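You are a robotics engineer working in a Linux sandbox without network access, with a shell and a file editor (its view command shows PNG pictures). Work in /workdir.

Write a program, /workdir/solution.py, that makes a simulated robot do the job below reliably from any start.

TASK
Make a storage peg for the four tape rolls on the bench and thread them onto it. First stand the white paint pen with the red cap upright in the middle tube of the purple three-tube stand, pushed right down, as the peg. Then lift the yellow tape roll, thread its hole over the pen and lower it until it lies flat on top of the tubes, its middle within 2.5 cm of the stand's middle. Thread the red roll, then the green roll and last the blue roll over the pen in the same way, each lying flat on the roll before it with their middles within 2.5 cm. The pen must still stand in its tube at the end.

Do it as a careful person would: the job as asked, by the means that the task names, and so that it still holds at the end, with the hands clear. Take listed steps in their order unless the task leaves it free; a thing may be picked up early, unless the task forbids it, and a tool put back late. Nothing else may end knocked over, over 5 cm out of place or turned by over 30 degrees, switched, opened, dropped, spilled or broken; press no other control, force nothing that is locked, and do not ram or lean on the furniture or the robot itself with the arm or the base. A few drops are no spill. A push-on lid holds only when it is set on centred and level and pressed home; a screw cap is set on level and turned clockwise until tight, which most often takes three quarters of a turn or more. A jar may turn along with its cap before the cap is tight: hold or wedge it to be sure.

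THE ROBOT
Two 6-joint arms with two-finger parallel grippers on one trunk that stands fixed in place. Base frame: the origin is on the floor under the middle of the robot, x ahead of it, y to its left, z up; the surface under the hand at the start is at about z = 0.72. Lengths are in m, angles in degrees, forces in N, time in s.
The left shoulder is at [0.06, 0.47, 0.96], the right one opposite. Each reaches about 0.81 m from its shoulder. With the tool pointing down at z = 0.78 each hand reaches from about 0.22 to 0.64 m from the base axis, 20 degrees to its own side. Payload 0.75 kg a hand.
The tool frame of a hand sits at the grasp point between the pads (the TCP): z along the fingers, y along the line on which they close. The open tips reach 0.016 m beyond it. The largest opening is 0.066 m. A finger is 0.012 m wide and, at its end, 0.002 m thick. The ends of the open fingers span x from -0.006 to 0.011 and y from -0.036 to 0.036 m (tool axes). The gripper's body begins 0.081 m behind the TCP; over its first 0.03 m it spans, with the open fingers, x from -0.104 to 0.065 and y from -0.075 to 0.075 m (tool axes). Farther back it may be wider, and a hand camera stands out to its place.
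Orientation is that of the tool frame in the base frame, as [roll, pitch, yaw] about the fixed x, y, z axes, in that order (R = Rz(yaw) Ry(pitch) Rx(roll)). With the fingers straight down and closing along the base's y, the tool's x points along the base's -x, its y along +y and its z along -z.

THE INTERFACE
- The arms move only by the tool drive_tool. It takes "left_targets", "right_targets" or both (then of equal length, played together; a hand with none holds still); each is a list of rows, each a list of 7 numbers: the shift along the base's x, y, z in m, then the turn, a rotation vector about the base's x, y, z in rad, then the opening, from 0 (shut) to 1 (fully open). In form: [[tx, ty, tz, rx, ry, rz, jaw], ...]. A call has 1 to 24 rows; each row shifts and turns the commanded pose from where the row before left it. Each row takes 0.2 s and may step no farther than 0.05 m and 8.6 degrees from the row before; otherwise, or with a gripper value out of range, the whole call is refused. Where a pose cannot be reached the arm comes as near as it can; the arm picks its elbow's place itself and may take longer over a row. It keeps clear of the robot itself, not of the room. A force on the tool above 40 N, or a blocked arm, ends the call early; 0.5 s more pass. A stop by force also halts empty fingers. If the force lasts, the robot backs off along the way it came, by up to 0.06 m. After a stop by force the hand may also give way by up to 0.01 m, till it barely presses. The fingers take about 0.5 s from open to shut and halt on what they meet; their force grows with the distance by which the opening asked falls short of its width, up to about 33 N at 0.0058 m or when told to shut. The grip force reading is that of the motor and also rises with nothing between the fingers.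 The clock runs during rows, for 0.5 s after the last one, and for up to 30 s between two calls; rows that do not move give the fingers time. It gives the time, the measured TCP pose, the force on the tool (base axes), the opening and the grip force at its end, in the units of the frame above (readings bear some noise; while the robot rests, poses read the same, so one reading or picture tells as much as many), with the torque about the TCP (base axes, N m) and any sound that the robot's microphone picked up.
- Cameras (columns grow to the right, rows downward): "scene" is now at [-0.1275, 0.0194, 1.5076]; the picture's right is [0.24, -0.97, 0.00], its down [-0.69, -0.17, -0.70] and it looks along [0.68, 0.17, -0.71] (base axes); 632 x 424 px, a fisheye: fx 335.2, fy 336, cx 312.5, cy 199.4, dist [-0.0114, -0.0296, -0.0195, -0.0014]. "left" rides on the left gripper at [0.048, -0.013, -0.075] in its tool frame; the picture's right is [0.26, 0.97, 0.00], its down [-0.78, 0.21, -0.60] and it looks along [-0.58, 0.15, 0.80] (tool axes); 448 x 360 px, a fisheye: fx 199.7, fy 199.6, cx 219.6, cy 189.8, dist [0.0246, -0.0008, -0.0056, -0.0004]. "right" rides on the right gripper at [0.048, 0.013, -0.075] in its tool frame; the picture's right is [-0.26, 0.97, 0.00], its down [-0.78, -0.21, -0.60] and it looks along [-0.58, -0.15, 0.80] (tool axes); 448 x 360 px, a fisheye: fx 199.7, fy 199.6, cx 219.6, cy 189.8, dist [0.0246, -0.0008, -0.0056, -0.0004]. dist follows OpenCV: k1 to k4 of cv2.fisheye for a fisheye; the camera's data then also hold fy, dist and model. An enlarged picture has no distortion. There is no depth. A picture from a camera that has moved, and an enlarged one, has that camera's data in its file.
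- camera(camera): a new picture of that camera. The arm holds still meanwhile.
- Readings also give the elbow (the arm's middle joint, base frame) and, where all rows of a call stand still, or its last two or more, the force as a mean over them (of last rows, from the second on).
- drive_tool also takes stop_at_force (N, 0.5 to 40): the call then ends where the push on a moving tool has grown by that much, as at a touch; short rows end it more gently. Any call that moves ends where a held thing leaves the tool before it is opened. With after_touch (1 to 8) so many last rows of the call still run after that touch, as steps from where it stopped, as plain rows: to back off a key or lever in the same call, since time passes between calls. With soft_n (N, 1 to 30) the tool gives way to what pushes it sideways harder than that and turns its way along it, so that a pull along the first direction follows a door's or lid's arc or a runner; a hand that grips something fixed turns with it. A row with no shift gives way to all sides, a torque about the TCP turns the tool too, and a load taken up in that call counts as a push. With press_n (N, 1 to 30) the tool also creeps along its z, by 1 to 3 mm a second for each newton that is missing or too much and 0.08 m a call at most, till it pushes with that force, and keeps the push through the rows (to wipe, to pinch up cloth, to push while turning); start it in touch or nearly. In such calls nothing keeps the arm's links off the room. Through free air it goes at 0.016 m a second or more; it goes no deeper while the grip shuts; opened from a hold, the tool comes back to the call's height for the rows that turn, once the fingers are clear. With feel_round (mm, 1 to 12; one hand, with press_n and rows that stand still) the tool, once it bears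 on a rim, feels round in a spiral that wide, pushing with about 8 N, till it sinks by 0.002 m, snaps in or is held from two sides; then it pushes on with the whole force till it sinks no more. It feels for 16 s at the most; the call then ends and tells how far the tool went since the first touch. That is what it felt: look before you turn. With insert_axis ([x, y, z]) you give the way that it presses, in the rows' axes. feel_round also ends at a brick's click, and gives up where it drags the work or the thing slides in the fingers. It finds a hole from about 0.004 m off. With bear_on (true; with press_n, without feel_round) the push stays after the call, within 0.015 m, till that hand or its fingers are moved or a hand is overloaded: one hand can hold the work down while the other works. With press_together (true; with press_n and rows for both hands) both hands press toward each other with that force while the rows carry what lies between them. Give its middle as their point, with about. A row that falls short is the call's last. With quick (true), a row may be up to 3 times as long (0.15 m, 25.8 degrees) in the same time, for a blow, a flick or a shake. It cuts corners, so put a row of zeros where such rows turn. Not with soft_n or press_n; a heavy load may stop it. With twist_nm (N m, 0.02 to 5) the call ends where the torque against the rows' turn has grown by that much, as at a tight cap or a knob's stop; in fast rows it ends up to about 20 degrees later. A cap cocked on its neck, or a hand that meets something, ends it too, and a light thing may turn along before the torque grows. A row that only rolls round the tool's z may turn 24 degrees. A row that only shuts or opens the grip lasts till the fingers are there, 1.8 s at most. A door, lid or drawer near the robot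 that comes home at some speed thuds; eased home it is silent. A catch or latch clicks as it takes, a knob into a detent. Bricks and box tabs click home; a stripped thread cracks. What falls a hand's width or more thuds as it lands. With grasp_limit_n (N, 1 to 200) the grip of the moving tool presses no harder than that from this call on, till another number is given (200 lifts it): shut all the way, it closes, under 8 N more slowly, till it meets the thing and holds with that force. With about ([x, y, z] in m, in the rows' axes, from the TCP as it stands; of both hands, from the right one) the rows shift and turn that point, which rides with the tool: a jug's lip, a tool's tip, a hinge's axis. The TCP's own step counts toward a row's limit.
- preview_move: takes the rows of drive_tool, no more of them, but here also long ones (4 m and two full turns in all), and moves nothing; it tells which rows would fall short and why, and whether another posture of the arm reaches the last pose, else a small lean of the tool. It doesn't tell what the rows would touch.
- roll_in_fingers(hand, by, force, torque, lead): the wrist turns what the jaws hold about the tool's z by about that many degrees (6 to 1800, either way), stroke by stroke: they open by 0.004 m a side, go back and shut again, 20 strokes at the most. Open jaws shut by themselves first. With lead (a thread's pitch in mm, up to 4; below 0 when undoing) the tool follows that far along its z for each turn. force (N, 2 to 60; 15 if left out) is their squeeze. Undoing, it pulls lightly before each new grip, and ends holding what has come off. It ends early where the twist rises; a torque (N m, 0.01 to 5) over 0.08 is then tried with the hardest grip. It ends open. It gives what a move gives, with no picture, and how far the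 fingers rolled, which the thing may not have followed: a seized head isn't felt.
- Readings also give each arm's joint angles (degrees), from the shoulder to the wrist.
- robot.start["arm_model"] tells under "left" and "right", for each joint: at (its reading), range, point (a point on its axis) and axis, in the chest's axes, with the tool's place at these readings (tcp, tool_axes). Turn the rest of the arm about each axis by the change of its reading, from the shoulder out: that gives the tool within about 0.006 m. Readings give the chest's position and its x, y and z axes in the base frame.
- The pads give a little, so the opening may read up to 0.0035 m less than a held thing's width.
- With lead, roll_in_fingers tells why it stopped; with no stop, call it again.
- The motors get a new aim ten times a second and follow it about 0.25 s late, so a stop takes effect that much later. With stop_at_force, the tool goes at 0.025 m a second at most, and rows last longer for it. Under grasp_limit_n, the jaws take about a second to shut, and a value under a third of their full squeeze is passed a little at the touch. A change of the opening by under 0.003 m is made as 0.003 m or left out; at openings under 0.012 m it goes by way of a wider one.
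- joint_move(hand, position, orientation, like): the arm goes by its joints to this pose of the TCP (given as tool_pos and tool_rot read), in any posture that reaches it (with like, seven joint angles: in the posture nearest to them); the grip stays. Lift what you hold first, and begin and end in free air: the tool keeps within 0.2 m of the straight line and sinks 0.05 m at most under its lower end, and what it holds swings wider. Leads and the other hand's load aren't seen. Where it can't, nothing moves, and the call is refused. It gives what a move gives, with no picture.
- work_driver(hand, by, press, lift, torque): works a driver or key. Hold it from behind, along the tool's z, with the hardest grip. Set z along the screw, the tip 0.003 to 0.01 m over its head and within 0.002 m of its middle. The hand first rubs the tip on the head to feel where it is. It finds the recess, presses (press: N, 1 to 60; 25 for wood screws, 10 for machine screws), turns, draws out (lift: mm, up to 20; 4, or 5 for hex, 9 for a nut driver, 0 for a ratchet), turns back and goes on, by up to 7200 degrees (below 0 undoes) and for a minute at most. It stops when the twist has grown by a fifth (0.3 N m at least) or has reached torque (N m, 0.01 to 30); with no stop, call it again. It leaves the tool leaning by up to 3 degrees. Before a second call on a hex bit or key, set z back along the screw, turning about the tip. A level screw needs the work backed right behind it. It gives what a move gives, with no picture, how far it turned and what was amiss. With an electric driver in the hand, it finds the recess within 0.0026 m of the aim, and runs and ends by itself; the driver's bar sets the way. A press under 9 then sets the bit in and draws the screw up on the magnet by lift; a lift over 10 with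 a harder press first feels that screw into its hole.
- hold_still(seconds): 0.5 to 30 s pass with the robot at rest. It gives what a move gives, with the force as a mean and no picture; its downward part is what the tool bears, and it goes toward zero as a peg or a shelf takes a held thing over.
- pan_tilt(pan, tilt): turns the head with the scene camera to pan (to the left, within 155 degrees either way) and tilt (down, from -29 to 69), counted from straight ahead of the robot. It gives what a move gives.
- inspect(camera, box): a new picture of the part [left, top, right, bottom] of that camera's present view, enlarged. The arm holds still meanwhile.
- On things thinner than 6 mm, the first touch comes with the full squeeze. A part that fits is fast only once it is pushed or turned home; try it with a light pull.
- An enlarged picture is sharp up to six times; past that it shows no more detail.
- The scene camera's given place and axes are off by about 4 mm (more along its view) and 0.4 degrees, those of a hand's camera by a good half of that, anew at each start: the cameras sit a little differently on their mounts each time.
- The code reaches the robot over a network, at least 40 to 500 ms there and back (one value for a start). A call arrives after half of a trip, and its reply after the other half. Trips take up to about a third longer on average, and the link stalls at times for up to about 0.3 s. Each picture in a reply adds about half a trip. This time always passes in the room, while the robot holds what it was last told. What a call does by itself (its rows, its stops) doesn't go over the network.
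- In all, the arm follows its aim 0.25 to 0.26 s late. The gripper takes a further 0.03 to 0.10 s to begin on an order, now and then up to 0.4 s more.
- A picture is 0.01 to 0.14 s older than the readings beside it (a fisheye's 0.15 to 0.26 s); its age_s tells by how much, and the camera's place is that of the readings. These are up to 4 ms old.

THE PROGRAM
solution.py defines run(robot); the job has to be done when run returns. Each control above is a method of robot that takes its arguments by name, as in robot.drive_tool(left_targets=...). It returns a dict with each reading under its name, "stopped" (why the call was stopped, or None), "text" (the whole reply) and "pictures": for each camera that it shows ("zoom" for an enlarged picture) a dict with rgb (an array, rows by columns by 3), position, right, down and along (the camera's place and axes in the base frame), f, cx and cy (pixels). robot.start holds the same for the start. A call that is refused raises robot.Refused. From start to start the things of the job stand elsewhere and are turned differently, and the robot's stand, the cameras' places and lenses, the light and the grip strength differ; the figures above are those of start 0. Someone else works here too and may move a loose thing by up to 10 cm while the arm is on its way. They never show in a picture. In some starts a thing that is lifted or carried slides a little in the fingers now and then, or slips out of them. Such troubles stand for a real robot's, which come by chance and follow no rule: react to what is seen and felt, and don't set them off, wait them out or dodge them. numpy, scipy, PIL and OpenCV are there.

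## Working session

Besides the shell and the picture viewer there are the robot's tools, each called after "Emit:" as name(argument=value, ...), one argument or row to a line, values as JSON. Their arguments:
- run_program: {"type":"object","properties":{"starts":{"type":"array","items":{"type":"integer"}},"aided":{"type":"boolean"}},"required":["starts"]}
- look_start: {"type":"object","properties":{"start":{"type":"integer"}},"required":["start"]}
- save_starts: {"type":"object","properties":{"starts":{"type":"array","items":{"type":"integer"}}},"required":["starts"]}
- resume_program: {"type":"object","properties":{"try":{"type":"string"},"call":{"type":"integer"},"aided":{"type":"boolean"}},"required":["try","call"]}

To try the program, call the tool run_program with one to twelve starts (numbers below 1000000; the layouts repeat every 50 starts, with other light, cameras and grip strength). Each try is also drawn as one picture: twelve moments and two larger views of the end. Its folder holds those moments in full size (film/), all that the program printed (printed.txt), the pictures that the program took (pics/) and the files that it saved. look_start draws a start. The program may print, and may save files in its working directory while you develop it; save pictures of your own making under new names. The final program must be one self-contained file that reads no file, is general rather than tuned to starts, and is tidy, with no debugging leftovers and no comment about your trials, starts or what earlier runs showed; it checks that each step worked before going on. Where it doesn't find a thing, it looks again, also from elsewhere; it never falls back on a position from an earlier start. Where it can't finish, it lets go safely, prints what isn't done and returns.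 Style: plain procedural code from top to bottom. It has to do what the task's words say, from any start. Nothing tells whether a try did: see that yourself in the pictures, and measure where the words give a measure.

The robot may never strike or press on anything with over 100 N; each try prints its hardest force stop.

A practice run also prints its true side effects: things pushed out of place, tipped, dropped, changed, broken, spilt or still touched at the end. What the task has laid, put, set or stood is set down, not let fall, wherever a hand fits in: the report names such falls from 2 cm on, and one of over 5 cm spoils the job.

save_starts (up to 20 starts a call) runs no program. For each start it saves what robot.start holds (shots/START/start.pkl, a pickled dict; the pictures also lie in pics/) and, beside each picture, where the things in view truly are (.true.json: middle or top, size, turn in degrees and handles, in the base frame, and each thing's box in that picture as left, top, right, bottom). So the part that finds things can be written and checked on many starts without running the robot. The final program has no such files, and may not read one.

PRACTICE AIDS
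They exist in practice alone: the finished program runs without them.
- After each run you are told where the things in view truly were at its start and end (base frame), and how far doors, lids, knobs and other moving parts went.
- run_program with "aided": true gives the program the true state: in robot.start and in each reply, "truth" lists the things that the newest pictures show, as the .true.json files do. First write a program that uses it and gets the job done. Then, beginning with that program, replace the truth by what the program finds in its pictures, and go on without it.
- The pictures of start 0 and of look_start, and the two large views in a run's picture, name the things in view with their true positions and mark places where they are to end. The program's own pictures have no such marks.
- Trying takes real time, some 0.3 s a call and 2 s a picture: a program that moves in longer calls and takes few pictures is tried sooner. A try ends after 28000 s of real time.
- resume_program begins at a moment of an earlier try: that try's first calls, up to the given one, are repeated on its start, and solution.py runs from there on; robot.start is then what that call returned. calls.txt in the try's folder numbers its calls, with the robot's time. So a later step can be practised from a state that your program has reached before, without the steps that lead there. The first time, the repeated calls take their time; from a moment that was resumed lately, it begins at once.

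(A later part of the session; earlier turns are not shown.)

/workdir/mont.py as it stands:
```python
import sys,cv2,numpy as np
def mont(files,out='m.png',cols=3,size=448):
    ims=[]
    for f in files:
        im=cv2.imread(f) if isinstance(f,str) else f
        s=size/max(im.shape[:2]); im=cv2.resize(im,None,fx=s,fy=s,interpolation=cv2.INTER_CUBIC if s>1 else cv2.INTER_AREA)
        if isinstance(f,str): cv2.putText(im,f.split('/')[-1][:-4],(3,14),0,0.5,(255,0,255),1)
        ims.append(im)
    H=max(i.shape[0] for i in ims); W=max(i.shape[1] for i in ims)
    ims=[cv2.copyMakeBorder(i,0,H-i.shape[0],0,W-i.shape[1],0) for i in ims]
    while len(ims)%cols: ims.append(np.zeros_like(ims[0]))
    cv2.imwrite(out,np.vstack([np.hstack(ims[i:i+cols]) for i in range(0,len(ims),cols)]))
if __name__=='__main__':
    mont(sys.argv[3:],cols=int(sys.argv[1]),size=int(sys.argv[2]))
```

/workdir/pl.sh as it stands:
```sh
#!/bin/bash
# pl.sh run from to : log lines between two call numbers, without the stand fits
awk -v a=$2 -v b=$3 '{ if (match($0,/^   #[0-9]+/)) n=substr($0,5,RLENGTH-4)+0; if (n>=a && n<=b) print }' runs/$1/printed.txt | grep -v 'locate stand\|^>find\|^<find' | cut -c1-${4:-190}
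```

View /workdir/runs/023_start62/film.png

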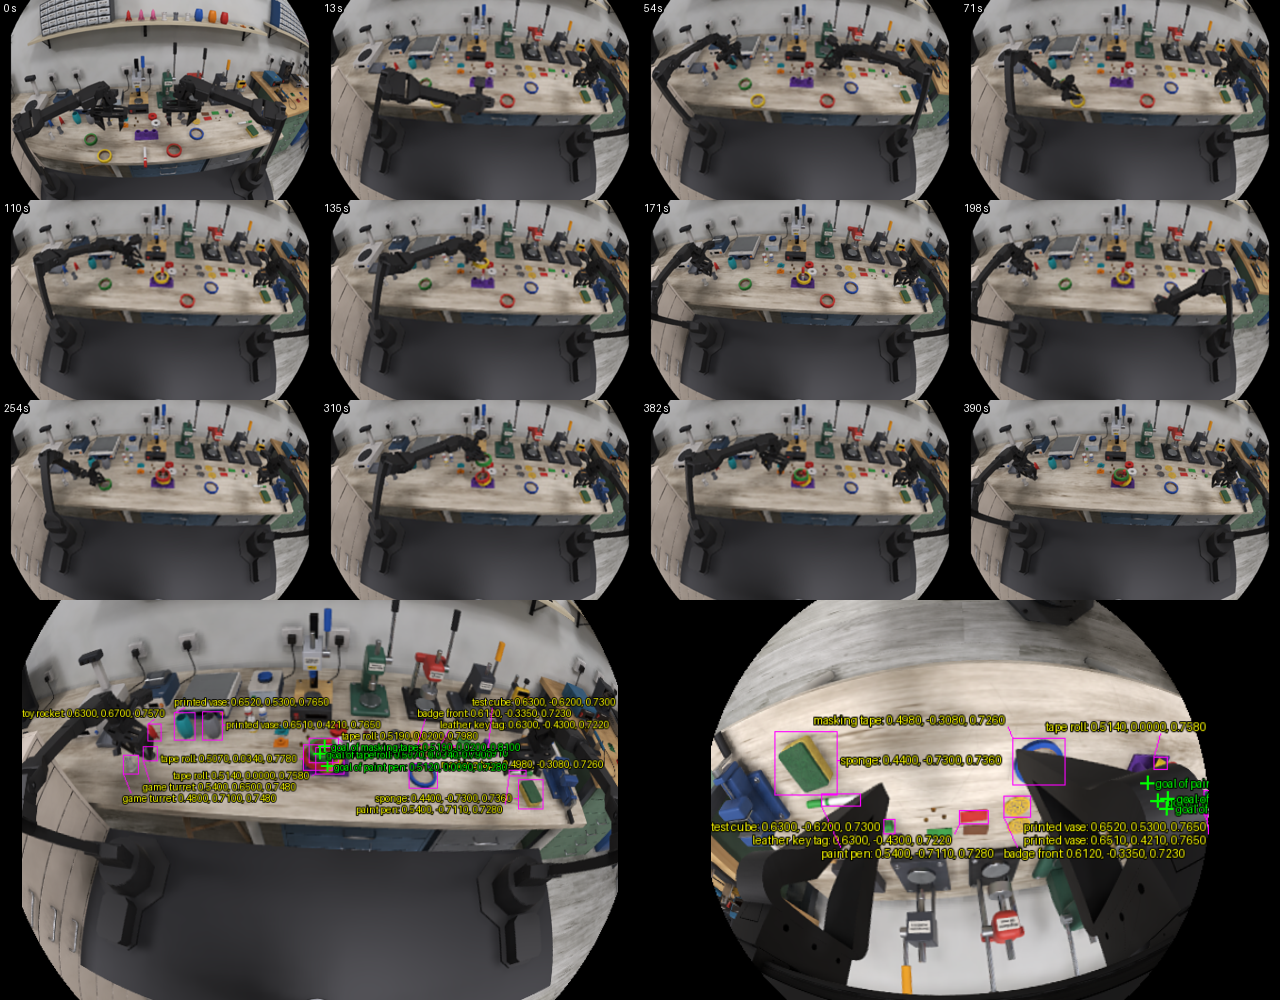

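```bash
cd /workdir; ./pl.sh 023_start62 50 140 170
```

```text
   #52 t63.3 l n12 p[0.3903, 0.3045, 0.9237] q[5, 3, 0, 126, 58, 54, -113] F[2.7, 2.1, 6.4] w0.066
   #53 t65.1 l n6 p[0.3903, 0.3034, 0.8165] q[5, 21, 0, 130, 75, 45, -139] F[4.6, -0.8, 5.3] w0.066
 [54] locate yellow sup 0.69 [362.8 271.1 728.9] ax[ 1.9  0.7 57.3] d[ 3.6 -0.2  3.6 -1.   1.9 -1.6]
   #55 t66.4 l n3 p[0.3995, 0.29, 0.773] q[7, 30, 0, 126, 81, 44, -144] F[-10.1, 1.4, 7.1] w0.066
 [56] locate yellow sup 0.61 [363.  271.1 728.8] ax[ 2.   0.4 57.3] d[ 0.2 -0.1 -0.1  0.2 -0.  -3.7]
   #57 t67.8 l n2 p[0.4008, 0.2891, 0.7724] q[7, 30, 0, 126, 81, 44, -144] F[-6.5, 2.1, 6.3] w0.0341
   #58 t69.2 l n4 p[0.3992, 0.2779, 0.7499] q[9, 35, 0, 125, 86, 42, -147] F[-9.4, 3.2, 7.6] w0.0341
   #59 t70.8 l n5 p[0.3989, 0.2776, 0.7402] q[10, 36, 0, 125, 88, 42, -150] F[-9.5, 2.6, 7.9] w0.0341 press
   #60 t72.3 l n5 p[0.3998, 0.2775, 0.7382] q[9, 37, 0, 124, 88, 42, -150] F[-9.3, 4.3, 11.9] w0.0346 press
   #61 t73.9 l n5 p[0.4001, 0.2775, 0.7382] q[9, 37, 0, 124, 88, 42, -150] F[-11.7, 5.0, 12.3] w0.0338 press
   #62 t74.7 l n1 p[0.3995, 0.2776, 0.7383] q[9, 37, 0, 124, 88, 42, -150] F[8.0, -1.0, -6.4] w0.0343
   #63 t76.2 l n2 p[0.3993, 0.2779, 0.7387] q[9, 37, 0, 124, 88, 42, -150] F[8.8, -0.5, -0.2] w0.0065
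<pick_up True
>bring ['yellow', 'left'] call 63
   #64 t81.6 l n24 p[0.5217, 0.1329, 0.9196] q[27, 29, 0, 84, 41, 44, -68] F[-14.9, 8.1, -0.6] w0.0062
   #65 t83.0 l n4 p[0.5481, 0.0332, 0.9138] q[36, 42, 0, 65, 33, 39, -49] F[-17.6, 13.3, -0.5] w0.0062
>lower ['yellow', 'left'] call 65
   #66 t85.8 r n11 p[0.483, -0.0975, 0.9426] q[32, 23, 0, 92, 47, 36, -68] F[-12.9, -8.7, 0.7] w0.066
MEASURE [67, 68] yellow sup 0.78 off [ -6.1   1.7 122.8] ax [-1. -2.] dguess [-6.1  1.2 -6.5] tilt 2 ERR [-0.1 -0.3  0.8]
   #69 t90.4 l n17 p[0.5529, 0.0354, 0.7996] q[35, 53, 0, 68, 52, 29, -69] F[-17.1, 10.8, 6.5] w0.006
   #70 t91.2 l n1 p[0.5566, 0.0338, 0.7969] q[35, 54, 0, 66, 52, 30, -69] F[-19.3, 11.2, 6.3] w0.006
MEASURE [71, 72] yellow sup 0.75 off [0.5 2.9 6.3] ax [-0.4  0.8] dguess [-1.4 -0.1  0.1] tilt 1 ERR [ 0.5 -0.1 -0.7]
   #73 t93.3 l n5 p[0.5579, 0.0327, 0.7908] q[34, 55, 0, 66, 53, 29, -71] F[-15.5, 10.3, 10.2] w0.006 press
   #74 t94.8 l n5 p[0.5583, 0.0326, 0.7909] q[34, 55, 0, 66, 53, 29, -71] F[-13.7, 8.9, 8.0] w0.006 press
   #75 t95.6 l n1 p[0.5578, 0.033, 0.7909] q[34, 55, 0, 65, 52, 30, -70] F[-1.8, 0.5, -5.3] w0.006
MEASURE [76, 77] yellow sup 0.75 off [1.5 1.8 0.6] ax [0.2 1.3] dguess [-0.1 -0.4  0.1] tilt 1 ERR [ 0.5 -0.2 -0.4]
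<lower True
   #78 t97.5 l n2 p[0.558, 0.0329, 0.7917] q[34, 55, 0, 65, 52, 30, -70] F[5.8, -3.6, -4.4] w0.017
   #79 t99.7 l n8 p[0.5529, 0.0431, 0.8383] q[34, 48, 0, 69, 47, 33, -65] F[18.3, -12.8, -8.2] w0.017
<bring True
   #80 t103.8 l n18 p[0.3373, 0.4781, 0.9996] q[-4, -21, 0, 124, 3, 67, -21] F[12.1, 0.2, 1.8] w0.017
>check ['yellow', 'right'] call 80
   #83 t107.1 r n11 p[0.3289, -0.4774, 0.9864] q[-4, -21, 0, 126, 3, 65, -21] F[11.8, -0.4, 2.4] w0.066
MEASURE [81, 82] yellow sup 0.89 off [ 1.6  2.1 -0. ] ax [ 0.3 -0.1] dguess [ 1.6  2.1 -0. ] tilt 0 ERR [ 0.6  0.1 -0. ]
MEASURE [81, 82] cap sup 1.00 off [-1.1 -2.7 -0.9] ax [-0.7 -0.2] dguess [ 0.6 -0.3  0.2] TRUE [-2. -3. 61.] tilt 0 ERR [-0.4 -0.  53.1]
<check [np.True_, True]
>check ['yellow', 'left'] call 83
   #84 t110.1 l n11 p[0.4808, 0.1288, 0.9453] q[29, 20, 0, 96, 50, 38, -74] F[-12.3, 8.8, 1.2] w0.066
   #87 t113.1 l n10 p[0.3327, 0.4743, 0.9864] q[-3, -21, 0, 126, 4, 65, -20] F[12.6, -0.3, 2.2] w0.066
MEASURE [85, 86] yellow sup 0.85 off [ 1.6  2.  -0. ] ax [ 0.3 -0.2] dguess [ 1.6  2.  -0. ] tilt 0 ERR [ 0.6  0.  -0. ]
MEASURE [85, 86] cap sup 0.97 off [-0.9 -2.8 -1.1] ax [-0.6 -0.1] dguess [ 0.1 -0.1 -0.2] TRUE [-2. -3. 61.] tilt 0 ERR [-0.1 -0.  52.9]
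<check [np.True_, True]
GRIP yellow left z [0.71, 0.0, -0.71] x [-0.71, 0.0, -0.71] heading -10 cost 3.1
>pick_up ['yellow', 'left', np.int64(-10)] call 89
   #90 t117.7 l n15 p[0.4929, 0.0656, 0.9103] q[53, 33, 0, 82, -48, 42, 73] F[-10.8, 14.7, 2.2] w0.024
   #91 t118.8 l n3 p[0.4939, 0.0597, 0.8645] q[53, 38, 0, 84, -56, 36, 83] F[2.5, -3.8, 5.4] w0.024
 [92] locate yellow sup 0.80 [516.2  17.5 774.8] ax[ 1.   3.6 57.2] d[ 0.4 -1.1  0.8 -3.8  0.7 -0. ]
   #93 t120.2 l n3 p[0.511, 0.0577, 0.818] q[50, 44, 0, 82, -59, 29, 88] F[-11.5, 12.4, 5.8] w0.024
 [94] locate yellow sup 0.66 [518.   19.2 775.7] ax[ 1.3  3.8 57.2] d[ 1.8  1.7  0.8 -0.1  0.4  2.2]
   #95 t121.7 l n2 p[0.5125, 0.0579, 0.8179] q[50, 44, 0, 82, -59, 29, 89] F[-8.8, 9.2, 4.9] w0.0341
   #96 t123.1 l n4 p[0.5248, 0.0573, 0.7955] q[49, 48, 0, 79, -60, 27, 89] F[-12.6, 12.4, 5.8] w0.0341
   #97 t124.7 l n5 p[0.5249, 0.0578, 0.7818] q[49, 49, 0, 79, -63, 27, 92] F[-11.4, 11.0, 8.1] w0.0341 press
   #98 t126.2 l n5 p[0.5276, 0.0562, 0.7797] q[49, 50, 0, 79, -65, 26, 94] F[-7.4, 7.4, 8.8] w0.0341 press
   #99 t127.8 l n5 p[0.5279, 0.056, 0.7796] q[49, 50, 0, 78, -65, 26, 94] F[-9.0, 9.9, 11.1] w0.0341 press
   #100 t128.8 l n1 p[0.5275, 0.0564, 0.7797] q[49, 50, 0, 78, -64, 26, 93] F[10.3, -13.3, -5.6] w0.0338
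   #101 t129.9 l n2 p[0.5281, 0.0575, 0.7797] q[49, 50, 0, 79, -64, 26, 93] F[10.4, -12.3, -0.3] w0.0113
<pick_up True
>bring ['yellow', 'left'] call 101
   #102 t135.3 l n24 p[0.5287, 0.0513, 0.9214] q[43, 37, 0, 67, -4, 43, 10] F[-17.3, 14.9, -2.7] w0.0113
   #103 t138.3 l n12 p[0.5474, 0.0297, 0.9219] q[36, 42, 0, 64, 34, 40, -48] F[-16.3, 11.7, 1.8] w0.0113
>lower ['yellow', 'left'] call 103
   #104 t141.3 r n11 p[0.4849, -0.0965, 0.9453] q[32, 24, 0, 91, 46, 37, -68] F[-13.6, -9.3, 0.6] w0.066
MEASURE [105, 106] yellow sup 0.75 off [ -4.1   8.6 137.4] ax [-0.9 -2.4] dguess [-7.5  3.6 -0.4] tilt 2 ERR [-1.1 -0.4  0.4]
   #107 t143.3 l n4 p[0.5511, 0.0204, 0.9018] q[36, 45, 0, 62, 39, 38, -51] F[-19.7, 13.4, 1.3] w0.0113
   #108 t144.0 l n1 p[0.5511, 0.0175, 0.903] q[36, 45, 0, 62, 38, 38, -51] F[-19.6, 14.3, 0.1] w0.0113
MEASURE [109, 110] yellow sup 0.78 off [ -1.1  -3.2 118.9] ax [-0.   0.2] dguess [ 1.5  1.1 -1.7] tilt 1 ERR [-0.1  0.8 -0.1]
   #111 t148.4 l n16 p[0.5477, 0.0232, 0.7926] q[36, 55, 0, 66, 54, 29, -69] F[-16.0, 11.1, 8.1] w0.0113
   #112 t149.1 l n1 p[0.5553, 0.0258, 0.791] q[35, 56, 0, 65, 53, 30, -69] F[-18.8, 12.9, 6.1] w0.0113
   #113 t149.9 l n1 p[0.5557, 0.0242, 0.7922] q[35, 56, 0, 64, 51, 30, -67] F[-17.4, 12.5, 6.3] w0.0113
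   #114 t150.7 l n1 p[0.5531, 0.021, 0.793] q[36, 56, 0, 64, 52, 30, -67] F[6.4, -4.2, -5.5] w0.0113
MEASURE [115, 116] yellow sup 0.76 off [-0.2  0.2  9.4] ax [0.5 0.4] dguess [-1.6 -0.2  0.6]
   #117 t153.0 l n5 p[0.5542, 0.0184, 0.7957] q[36, 56, 0, 64, 54, 29, -69] F[-1.6, 2.0, 3.0] w0.0113 press
   #118 t154.6 l n5 p[0.5541, 0.0179, 0.7868] q[36, 57, 0, 64, 56, 28, -72] F[-4.1, 4.0, 5.3] w0.0108 press
   #119 t156.1 l n5 p[0.5548, 0.0169, 0.7857] q[36, 57, 0, 64, 57, 28, -72] F[-14.0, 10.8, 11.7] w0.0108 press
   #120 t157.7 l n5 p[0.555, 0.0167, 0.7857] q[36, 57, 0, 64, 57, 28, -72] F[-11.4, 8.9, 8.3] w0.0108 press
   #121 t158.5 l n1 p[0.5542, 0.0171, 0.7857] q[36, 57, 0, 64, 56, 28, -72] F[4.7, -4.0, -4.4] w0.0108
MEASURE [122, 123] yellow sup 0.76 off [ 0.6 -4.8  3.1] ax [0.8 3.4] dguess [-0.7 -1.2  2. ]
<lower True
   #124 t160.3 l n2 p[0.553, 0.0177, 0.7843] q[36, 57, 0, 64, 57, 28, -73] F[15.3, -10.7, -6.6] w0.0218
   #125 t162.4 l n8 p[0.5492, 0.0271, 0.8312] q[35, 50, 0, 68, 52, 31, -68] F[17.6, -12.3, -9.3] w0.0218
<bring True
   #126 t166.6 l n18 p[0.3339, 0.4767, 1.0002] q[-4, -22, 0, 124, 4, 67, -21] F[12.5, -0.2, 2.8] w0.0218
>check ['yellow', 'right'] call 126
   #129 t170.0 r n11 p[0.3327, -0.4794, 0.9897] q[-4, -21, 0, 125, 4, 66, -21] F[12.3, -0.2, 2.6] w0.066
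MEASURE [127, 128] yellow sup 0.89 off [ 0.3 -4.7  0.1] ax [ 0.1 -0.3] dguess [ 0.3 -4.7  0.1]
MEASURE [127, 128] cap sup 1.00 off [ 1.7  1.1 -1. ] ax [-0.6 -0.3] dguess [2.6 3.8 0.2]
<check [np.True_, True]
<put_in_place None
>put_in_place ['red'] call 129
 [133] locate red sup 1.00 [ 384.2 -141.3  722.9] ax[ 0.1 -0.2 57.3] d[ 1.4 -0.7 -7.1  0.2  0.1 -3.4]
GRIP red right z [0.71, 0.0, -0.71] x [-0.71, 0.0, -0.71] heading -20 cost 2.6
>pick_up ['red', 'right', np.int64(-20)] call 133
   #134 t175.4 r n17 p[0.3438, -0.1698, 0.9176] q[67, 16, 0, 110, -52, 65, 115] F[-5.4, -12.2, 2.6] w0.066
   #135 t177.2 r n6 p[0.3436, -0.1672, 0.8142] q[67, 29, 0, 113, -61, 54, 131] F[1.1, 1.2, 5.7] w0.066
 [136] locate red sup 0.99 [ 391.5 -150.7  728.4] ax[-0.1  3.7 57.2] d[ 7.3 -9.3  5.5 -3.9 -0.3 -4.1]
   #137 t178.6 r n3 p[0.3684, -0.1809, 0.7766] q[63, 36, 0, 111, -65, 52, 133] F[-6.0, -9.4, 6.9] w0.066
 [138] locate red sup 0.99 [ 389.3 -179.2  729.1] ax[-0.   3.7 57.2] d[ -2.2 -28.5   0.7  -0.    0.2   1. ]
   #139 t179.7 r n2 p[0.3662, -0.2123, 0.7714] q[61, 35, 0, 117, -69, 50, 136] F[4.5, 11.8, -9.6] w0.066
   #140 t180.5 r n1 p[0.3671, -0.2109, 0.7763] q[61, 34, 0, 117, -69, 51, 136] F[5.4, 7.6, -11.1] w0.066
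 [141] locate red sup 0.12 REJECTED [ 361.6 -238.4  765.1] ax[ 0.5  3.8 57.2] d[-27.7 -59.2  36.   -0.1   0.5  -0. ]
<pick_up False
```

```bash
cd /workdir; ./pl.sh 023_start62 160 284 170 | grep -v "^   #.* r n1[0-9]"; ls runs/023_start62/pics | tail -40 | tr '\n' ' '
```

```text
   #160 t210.4 r n24 p[0.3713, -0.2028, 0.9261] q[53, 16, 0, 100, -28, 70, 77] F[-9.3, -11.5, -0.6] w0.0067
   #161 t215.7 r n24 p[0.5341, -0.0098, 0.9118] q[39, 44, 0, 59, 27, 43, -37] F[-18.5, -14.1, 0.3] w0.0067
   #162 t216.5 r n1 p[0.5428, -0.0059, 0.9109] q[38, 45, 0, 58, 30, 41, -43] F[-19.5, -14.9, 1.3] w0.0067
>lower ['red', 'right'] call 162
   #163 t219.4 l n11 p[0.4837, 0.121, 0.945] q[30, 21, 0, 95, 49, 37, -73] F[-13.8, 9.0, -1.1] w0.0658
MEASURE [164, 165] red sup 0.71 off [ -2.7   0.6 113.8] ax [ 5.  -6.3] dguess [-2.2  0.3  6.7] tilt 8 ERR [-0.7 -0.4  0.8]
   #167 t224.3 r n1 p[0.5476, -0.0086, 0.8091] q[40, 54, 0, 61, 24, 29, -45] F[-18.4, -16.3, 3.7] w0.0067
MEASURE [168, 169] red sup 0.75 off [ 2.  -3.1  4.4] ax [-0.   0.3] dguess [ 1.5  0.1 -2.5] tilt 1 ERR [-0.  -1.1 -1.6]
   #170 t226.5 r n5 p[0.5483, -0.0067, 0.8032] q[40, 54, 0, 61, 25, 28, -46] F[-13.4, -11.4, 9.3] w0.0065 press
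   #171 t228.0 r n5 p[0.5484, -0.0065, 0.8033] q[40, 55, 0, 61, 25, 28, -46] F[-8.5, -6.8, 7.1] w0.0065 press
   #172 t228.9 r n1 p[0.5471, -0.0068, 0.803] q[40, 55, 0, 61, 25, 29, -46] F[-4.9, -2.6, -4.8] w0.0065
MEASURE [173, 174] red sup 0.75 off [ 1.3 -0.5  0.1] ax [ 0.4 -0.3] dguess [-0.1  1.1  1.8] tilt 0 ERR [-0.7 -0.5  0.1]
<lower True
   #175 t230.4 r n2 p[0.5481, -0.0061, 0.8045] q[40, 55, 0, 61, 25, 28, -46] F[12.4, 8.2, -5.7] w0.0175
   #176 t232.6 r n8 p[0.5411, -0.0137, 0.852] q[40, 48, 0, 63, 22, 33, -43] F[18.2, 16.3, -7.0] w0.0175
<bring True
>check ['red', 'left'] call 177
   #180 t239.5 l n10 p[0.3302, 0.4784, 0.9846] q[-4, -21, 0, 126, 4, 65, -21] F[12.6, 0.5, 1.2] w0.0658
MEASURE [178, 179] red sup 0.89 off [1.4 0.2 0.1] ax [ 0.5 -0.3] dguess [1.4 0.2 0.1] tilt 0 ERR [-0.6  0.2  0.1]
MEASURE [178, 179] cap sup 0.87 off [ 2.2  0.1 -1. ] ax [-0.9 -0.1] dguess [ 0.5 -1.  -0. ] TRUE [ 1.  0. 61.] tilt 0 ERR [-0.7 -0.1 53. ]
<check [np.True_, True]
<put_in_place None
>put_in_place ['green'] call 180
 [184] locate green sup 1.00 [484.2 386.7 724.7] ax[ 0.1 -0.2 57.3] d[ 0.3 -3.2 -5.3  0.2  0.1 -2.4]
GRIP green left z [0.71, 0.0, -0.71] x [-0.71, 0.0, -0.71] heading -60 cost 2.1
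>pick_up ['green', 'left', np.int64(-60)] call 184
   #185 t243.3 l n11 p[0.4988, 0.4299, 0.919] q[-13, 15, 0, 111, 56, 55, -106] F[-13.0, -3.1, 1.7] w0.0658
   #186 t245.1 l n6 p[0.5018, 0.4314, 0.8165] q[-13, 29, 0, 114, 69, 46, -126] F[2.7, 0.7, 5.1] w0.0658
 [187] locate green sup 1.00 [486.6 387.9 729.2] ax[ 1.4  1.6 57.3] d[ 2.4  1.2  4.5 -1.8  1.3  0.3]
   #188 t246.4 l n3 p[0.5136, 0.4161, 0.7725] q[-10, 37, 0, 110, 74, 45, -130] F[-11.6, -1.1, 6.3] w0.0658
 [189] locate green sup 0.97 [487.3 388.2 729.9] ax[ 1.4  1.2 57.3] d[ 0.7  0.3  0.8  0.3  0.  -2. ]
   #190 t247.7 l n2 p[0.5142, 0.4158, 0.7714] q[-10, 37, 0, 110, 74, 45, -130] F[-11.7, -1.3, 6.8] w0.0336
   #191 t248.9 l n3 p[0.5186, 0.4069, 0.7518] q[-9, 41, 0, 108, 76, 44, -132] F[-12.4, 0.6, 8.2] w0.0336
   #192 t250.5 l n5 p[0.5187, 0.4061, 0.7392] q[-9, 43, 0, 107, 78, 43, -135] F[-11.8, 0.6, 8.9] w0.0336 press
   #193 t252.0 l n5 p[0.5198, 0.4064, 0.7389] q[-9, 43, 0, 107, 77, 44, -134] F[-11.5, 0.5, 8.7] w0.0343 press
   #194 t252.8 l n1 p[0.5188, 0.4063, 0.739] q[-9, 43, 0, 107, 77, 44, -134] F[9.7, 2.2, -8.5] w0.0341
   #195 t254.4 l n2 p[0.5177, 0.4056, 0.7394] q[-9, 43, 0, 107, 77, 44, -134] F[12.4, 3.2, -2.1] w0.0106
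<pick_up True
>bring ['green', 'left'] call 195
   #196 t259.8 l n24 p[0.5758, 0.242, 0.9249] q[14, 29, 0, 84, 42, 48, -73] F[-17.0, 4.6, 0.4] w0.0103
   #197 t261.9 l n8 p[0.549, 0.0283, 0.9174] q[36, 42, 0, 63, 32, 39, -48] F[-19.2, 14.0, -0.5] w0.0103
>lower ['green', 'left'] call 197
MEASURE [199, 200] green sup 0.73 off [-0.6  2.7 85.8] ax [-0.4 -3.2] dguess [-6.7 -0.7 -5.2]
   #201 t268.3 l n12 p[0.5481, 0.0277, 0.8403] q[36, 48, 0, 69, 49, 30, -66] F[3.3, -3.2, 4.7] w0.0103
   #202 t269.1 l n1 p[0.5518, 0.028, 0.8372] q[36, 49, 0, 68, 48, 30, -65] F[-18.3, 11.7, 3.1] w0.0103
MEASURE [203, 204] green sup 0.80 off [-0.3  2.6  6.1] ax [0.1 0.6] dguess [-0.3  0.1 -1.6]
   #205 t271.2 l n5 p[0.5545, 0.0265, 0.8313] q[36, 50, 0, 68, 50, 29, -67] F[0.0, 0.3, 7.3] w0.0103 press
   #206 t272.8 l n5 p[0.5548, 0.0264, 0.8312] q[35, 50, 0, 68, 50, 29, -68] F[0.7, 1.5, 7.6] w0.0103 press
   #207 t273.6 l n1 p[0.5542, 0.0275, 0.8312] q[35, 50, 0, 68, 50, 29, -67] F[-2.9, 2.0, -3.2] w0.0103
MEASURE [208, 209] green sup 0.69 off [1.9 1.1 1.5] ax [-0.   0.6] dguess [-0.4 -0.6  1.6]
<lower True
   #210 t275.4 l n2 p[0.5541, 0.0279, 0.8312] q[35, 50, 0, 68, 49, 29, -67] F[-0.8, 0.8, -4.2] w0.0214
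   #211 t277.6 l n8 p[0.5515, 0.0355, 0.8797] q[35, 44, 0, 69, 44, 33, -61] F[19.2, -13.7, -6.2] w0.0214
<bring True
   #212 t281.4 l n16 p[0.3325, 0.4779, 0.9992] q[-4, -22, 0, 125, 4, 67, -21] F[11.6, -0.4, 3.1] w0.0214
>check ['green', 'right'] call 212
MEASURE [213, 214] green sup 0.91 off [2.3 1.8 0.2] ax [0.4 0. ] dguess [2.3 1.8 0.2]
MEASURE [213, 214] cap sup 0.98 off [ 0.   0.4 -0.7] ax [-0.2 -0.2] dguess [-2.2  0.2  0.3]
<check [np.True_, True]
>check ['green', 'left'] call 215
   #216 t287.7 l n11 p[0.4819, 0.12, 0.9444] q[30, 21, 0, 95, 49, 38, -72] F[-12.6, 9.1, 0.8] w0.0655
   #219 t290.7 l n10 p[0.3301, 0.4781, 0.9853] q[-4, -21, 0, 127, 3, 65, -21] F[13.2, 0.2, 0.9] w0.0655
MEASURE [217, 218] green sup 0.94 off [2.1 1.8 0.3] ax [ 0.2 -0.2] dguess [2.1 1.8 0.3] tilt 0 ERR [ 0.1 -0.2  0.3]
MEASURE [217, 218] cap sup 0.99 off [ 1.7  0.5 -0.9] ax [-0.8 -0.3] dguess [ 1.6  0.1 -0.2] TRUE [ 1.  0. 61.] tilt 0 ERR [-1.  -0.1 53.1]
<check [np.True_, True]
GRIP green left z [0.71, 0.0, -0.71] x [-0.71, 0.0, -0.71] heading -10 cost 3.0
>pick_up ['green', 'left', np.int64(-10)] call 221
   #222 t295.1 l n15 p[0.4904, 0.0583, 0.9106] q[53, 34, 0, 80, -48, 42, 73] F[-10.4, 14.3, 1.2] w0.0238
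   #223 t295.9 l n1 p[0.4907, 0.0515, 0.9051] q[53, 34, 0, 81, -49, 40, 75] F[1.6, -4.6, 5.6] w0.0238
 [224] locate green sup 0.91 [512.    8.3 815.9] ax[ 1.5  3.8 57.2] d[-0.7 -2.8  1.8 -4.   1.3  0.1]
   #225 t297.2 l n3 p[0.5091, 0.0492, 0.8574] q[51, 40, 0, 80, -51, 33, 80] F[-11.8, 13.6, 4.0] w0.0238
 [226] locate green sup 0.87 [514.8  11.7 816.2] ax[ 1.5  3.6 57.2] d[2.7 3.4 0.2 0.3 0.2 3.7]
   #227 t298.4 l n2 p[0.5096, 0.0487, 0.8571] q[51, 40, 0, 80, -51, 33, 80] F[-11.4, 12.9, 4.6] w0.0238
   #228 t299.5 l n3 p[0.5206, 0.05, 0.8371] q[50, 43, 0, 78, -53, 31, 82] F[-10.9, 12.6, 5.3] w0.0238
   #229 t301.1 l n5 p[0.5216, 0.0491, 0.8244] q[50, 45, 0, 78, -55, 30, 84] F[-10.0, 9.4, 5.3] w0.0238 press
   #230 t302.7 l n5 p[0.5221, 0.0489, 0.8133] q[50, 46, 0, 78, -57, 29, 86] F[-5.5, 5.7, 6.5] w0.0238 press
   #231 t303.4 l n1 p[0.5218, 0.0496, 0.8124] q[50, 46, 0, 78, -56, 29, 86] F[4.0, -5.0, -7.6] w0.0238
   #232 t304.6 l n2 p[0.5221, 0.0498, 0.8128] q[50, 46, 0, 78, -56, 29, 86] F[7.1, -8.6, -1.5] w0.0079
<pick_up True
>bring ['green', 'left'] call 232
   #233 t310.0 l n24 p[0.5298, 0.0352, 0.9308] q[42, 39, 0, 64, 6, 44, -3] F[-18.5, 14.3, -2.8] w0.0079
   #234 t312.4 l n9 p[0.5484, 0.0205, 0.9301] q[36, 43, 0, 61, 34, 42, -47] F[-21.0, 13.3, -1.8] w0.0079
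>lower ['green', 'left'] call 234
MEASURE [236, 237] green sup 0.74 off [ -3.9   0.4 117.6] ax [-2.  17.3] dguess [-9.6  4.4 11.3]
   #238 t319.4 l n16 p[0.5521, 0.0264, 0.8215] q[39, 57, 0, 48, 12, 49, -34] F[-25.1, 20.1, 1.5] w0.0079
   #239 t320.2 l n1 p[0.5549, 0.0233, 0.8232] q[39, 58, 0, 46, 12, 50, -33] F[-24.0, 20.2, 2.0] w0.0079
MEASURE [240, 241] green sup 0.75 off [3.3 3.  8.5] ax [-0.8  0.3] dguess [ 3.2  0.  -0.5]
   #242 t322.4 l n5 p[0.5564, 0.0219, 0.8153] q[39, 58, 0, 46, 13, 49, -33] F[-13.4, 12.0, 5.4] w0.0079 press
   #243 t324.0 l n5 p[0.5569, 0.0214, 0.8151] q[39, 59, 0, 46, 13, 48, -33] F[-14.4, 13.1, 7.5] w0.0079 press
   #244 t324.7 l n1 p[0.5589, 0.019, 0.8223] q[39, 58, 0, 45, 13, 49, -33] F[-10.7, 9.7, -4.2] w0.0079
MEASURE [245, 246] green sup 0.51 off [ 5.9 -0.7  5.1] ax [-1.1  0.6] dguess [-1.5  0.5 -2.1]
   #247 t326.1 l n1 p[0.553, 0.0225, 0.8149] q[39, 58, 0, 46, 13, 50, -33] F[24.2, -20.4, -6.4] w0.0079
   #248 t327.0 l n2 p[0.554, 0.0209, 0.823] q[39, 58, 0, 45, 13, 51, -33] F[-2.3, 2.0, -8.8] w0.0079
MEASURE [249, 250] green sup 0.76 off [1.9 0.7 8.7] ax [0.2 0.9] dguess [ 1.1 -0.7  2. ]
   #251 t329.1 l n5 p[0.5566, 0.0193, 0.823] q[39, 58, 0, 45, 13, 49, -33] F[20.5, -16.8, -2.6] w0.0079 press
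   #252 t330.7 l n5 p[0.5582, 0.0179, 0.821] q[39, 58, 0, 46, 13, 48, -34] F[13.2, -10.9, 1.4] w0.0079 press
   #253 t332.3 l n5 p[0.5594, 0.0168, 0.8166] q[39, 58, 0, 47, 14, 46, -35] F[3.6, -4.1, 4.6] w0.0079 press
   #254 t333.8 l n5 p[0.5614, 0.0161, 0.8138] q[39, 59, 0, 47, 14, 45, -35] F[7.4, -5.5, 8.0] w0.0079 press
   #255 t335.4 l n5 p[0.5616, 0.0162, 0.8136] q[39, 59, 0, 47, 14, 45, -35] F[-4.4, 4.1, 6.4] w0.0079 press
   #256 t336.2 l n1 p[0.56, 0.0172, 0.8133] q[39, 59, 0, 47, 14, 46, -34] F[-5.6, 5.6, -5.8] w0.0079
MEASURE [257, 258] green sup 0.62 off [ 7.6 -3.9 -0.1] ax [-1.6  3.1] dguess [-0.4 -0.5  1.8]
   #259 t337.7 l n2 p[0.5563, 0.0236, 0.817] q[39, 58, 0, 45, 11, 50, -33] F[-4.7, 4.6, -8.2] w0.0079
   #260 t338.5 l n1 p[0.5535, 0.0235, 0.8205] q[40, 58, 0, 46, 11, 51, -32] F[25.7, -20.8, -6.9] w0.0079
MEASURE [261, 262] green sup 0.72 off [1.5 2.5 7.3] ax [ 0.  -0.4] dguess [ 0.3  0.2 -0.4]
   #263 t340.6 l n5 p[0.5535, 0.0233, 0.8168] q[40, 58, 0, 47, 12, 49, -32] F[18.5, -15.1, -1.6] w0.0079 press
   #264 t342.2 l n5 p[0.5551, 0.0217, 0.8148] q[40, 58, 0, 47, 12, 48, -32] F[8.0, -6.2, 2.5] w0.0079 press
   #265 t343.8 l n5 p[0.5571, 0.0192, 0.8145] q[40, 58, 0, 48, 12, 46, -33] F[6.9, -4.8, 7.8] w0.0077 press
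   #266 t344.6 l n1 p[0.5561, 0.0199, 0.8161] q[40, 58, 0, 47, 12, 47, -32] F[-7.6, 6.7, -3.4] w0.0079
MEASURE [267, 268] green sup 0.74 off [ 4.  -1.2  2. ] ax [-1.4  1.7] dguess [-0.2  0.  -0.3]
<lower True
   #269 t346.4 l n2 p[0.5562, 0.0197, 0.8165] q[40, 58, 0, 47, 12, 47, -33] F[8.2, -6.0, -2.6] w0.019
   #270 t348.6 l n8 p[0.5534, 0.0239, 0.8677] q[40, 53, 0, 47, 11, 52, -32] F[-2.8, 0.1, -8.4] w0.019
<bring True
   #271 t352.4 l n16 p[0.3337, 0.4769, 0.9983] q[-4, -22, 0, 125, 3, 66, -20] F[13.1, -0.4, 2.1] w0.019
>check ['green', 'right'] call 271
MEASURE [272, 273] green sup 0.93 off [  6.8  11.  -20.1] ax [ 0.9 -0.2] dguess [  6.8  11.  -20.1]
<check [False, False]
>check ['green', 'left'] call 274
   #275 t358.5 l n11 p[0.48, 0.1237, 0.9434] q[30, 21, 0, 96, 50, 37, -73] F[-12.7, 8.2, 1.3] w0.066
   #278 t361.6 l n10 p[0.3313, 0.4766, 0.9894] q[-4, -21, 0, 126, 3, 66, -21] F[12.9, 0.0, 1.2] w0.066
MEASURE [276, 277] green sup 0.79 off [  9.   11.  -22.4] ax [ 0.7 -0.3] dguess [  9.   11.  -22.4] tilt 1 ERR [ 2.   0.  -2.4]
<check [False, False]
 [282] locate green sup 0.35 REJECTED [577.   23.9 731.5] ax[-3.9  0.  57.2] d[-5.6 -0.8  1.5  0.1 -3.9 -2.3]
 [283] locate green sup 0.07 REJECTED [ 701.5 -498.8  728.5] ax[ 0.2  0.6 57.3] d[-2.  -0.3 -1.5 -0.6  0.2 -2.1]
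 [284] locate green sup 0.11 REJECTED [ 474.6 -788.5  696.1] ax[ 0.2 -2.9 57.2] d[-43.9 -55.6 -33.9   2.9   0.2  -0.8]
316_zoom.json 316_zoom.png 317_zoom.json 317_zoom.png 318_zoom.json 318_zoom.png 320_right.json 320_right.png 321_zoom.json 321_zoom.png 324_left.json 324_left.png 325_zoom.json 325_zoom.png 328_right.json 328_right.png 329_zoom.json 329_zoom.png 333_left.json 333_left.png 334_zoom.json 334_zoom.png 337_right.json 337_right.png 338_zoom.json 338_zoom.png 339_zoom.json 339_zoom.png 340_zoom.json 340_zoom.png 343_left.json 343_left.png 345_scene.json 345_scene.png 346_zoom.json 346_zoom.png 347_zoom.json 347_zoom.png 348_zoom.json 348_zoom.png 
```

```bash
cd /workdir; cat view.py; python3 view.py 023_start62:217,218,267,268,272,273,276,277
```

```text
import sys,pickle,glob
from core import *
from mont import mont
def load(run):
    L=pickle.load(open(f'runs/{run}/log.pkl','rb'))
    for l in L:
        for p in l['pics']:
            if p['rgb'].ndim<3: p['rgb']=np.float32(cv2.imdecode(p['rgb'],1))
    return L
def draw(pic,items,label=''):
    im=np.uint8(pic['rgb'][...,::-1]).copy()
    for name,pose,col in items:
        for c,h,o in outlines(name,pose,pic):
            cv2.polylines(im,[np.int32(np.clip(project(pic,carry(pose,o)),-3000,3000)*16)],True,col,1,cv2.LINE_AA,4)
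    cv2.putText(im,label,(3,14),0,0.5,(255,0,255),2)
    return im
if __name__=='__main__':
    ims=[]
    for a in sys.argv[1:]:
        run,ids=a.split(':'); ids=ids.split(',')
        for l in load(run):
            if any(str(p['id']) in ids or f"{p['id']}{l['name']}" in ids for p in l['pics']):
                placed.clear(); placed.update(l.get('placed',{}))
                for p in l['pics']: ims.append(draw(p,[(l['name'],l['guess'],(0,255,255)),(l['name'],l['pose'],(0,255,0))],f"{run[4:]} {p['id']} {l['name']} {l['sup']:.2f}"))
    mont(ims,'m.png',min(4,len(ims)),400)
```

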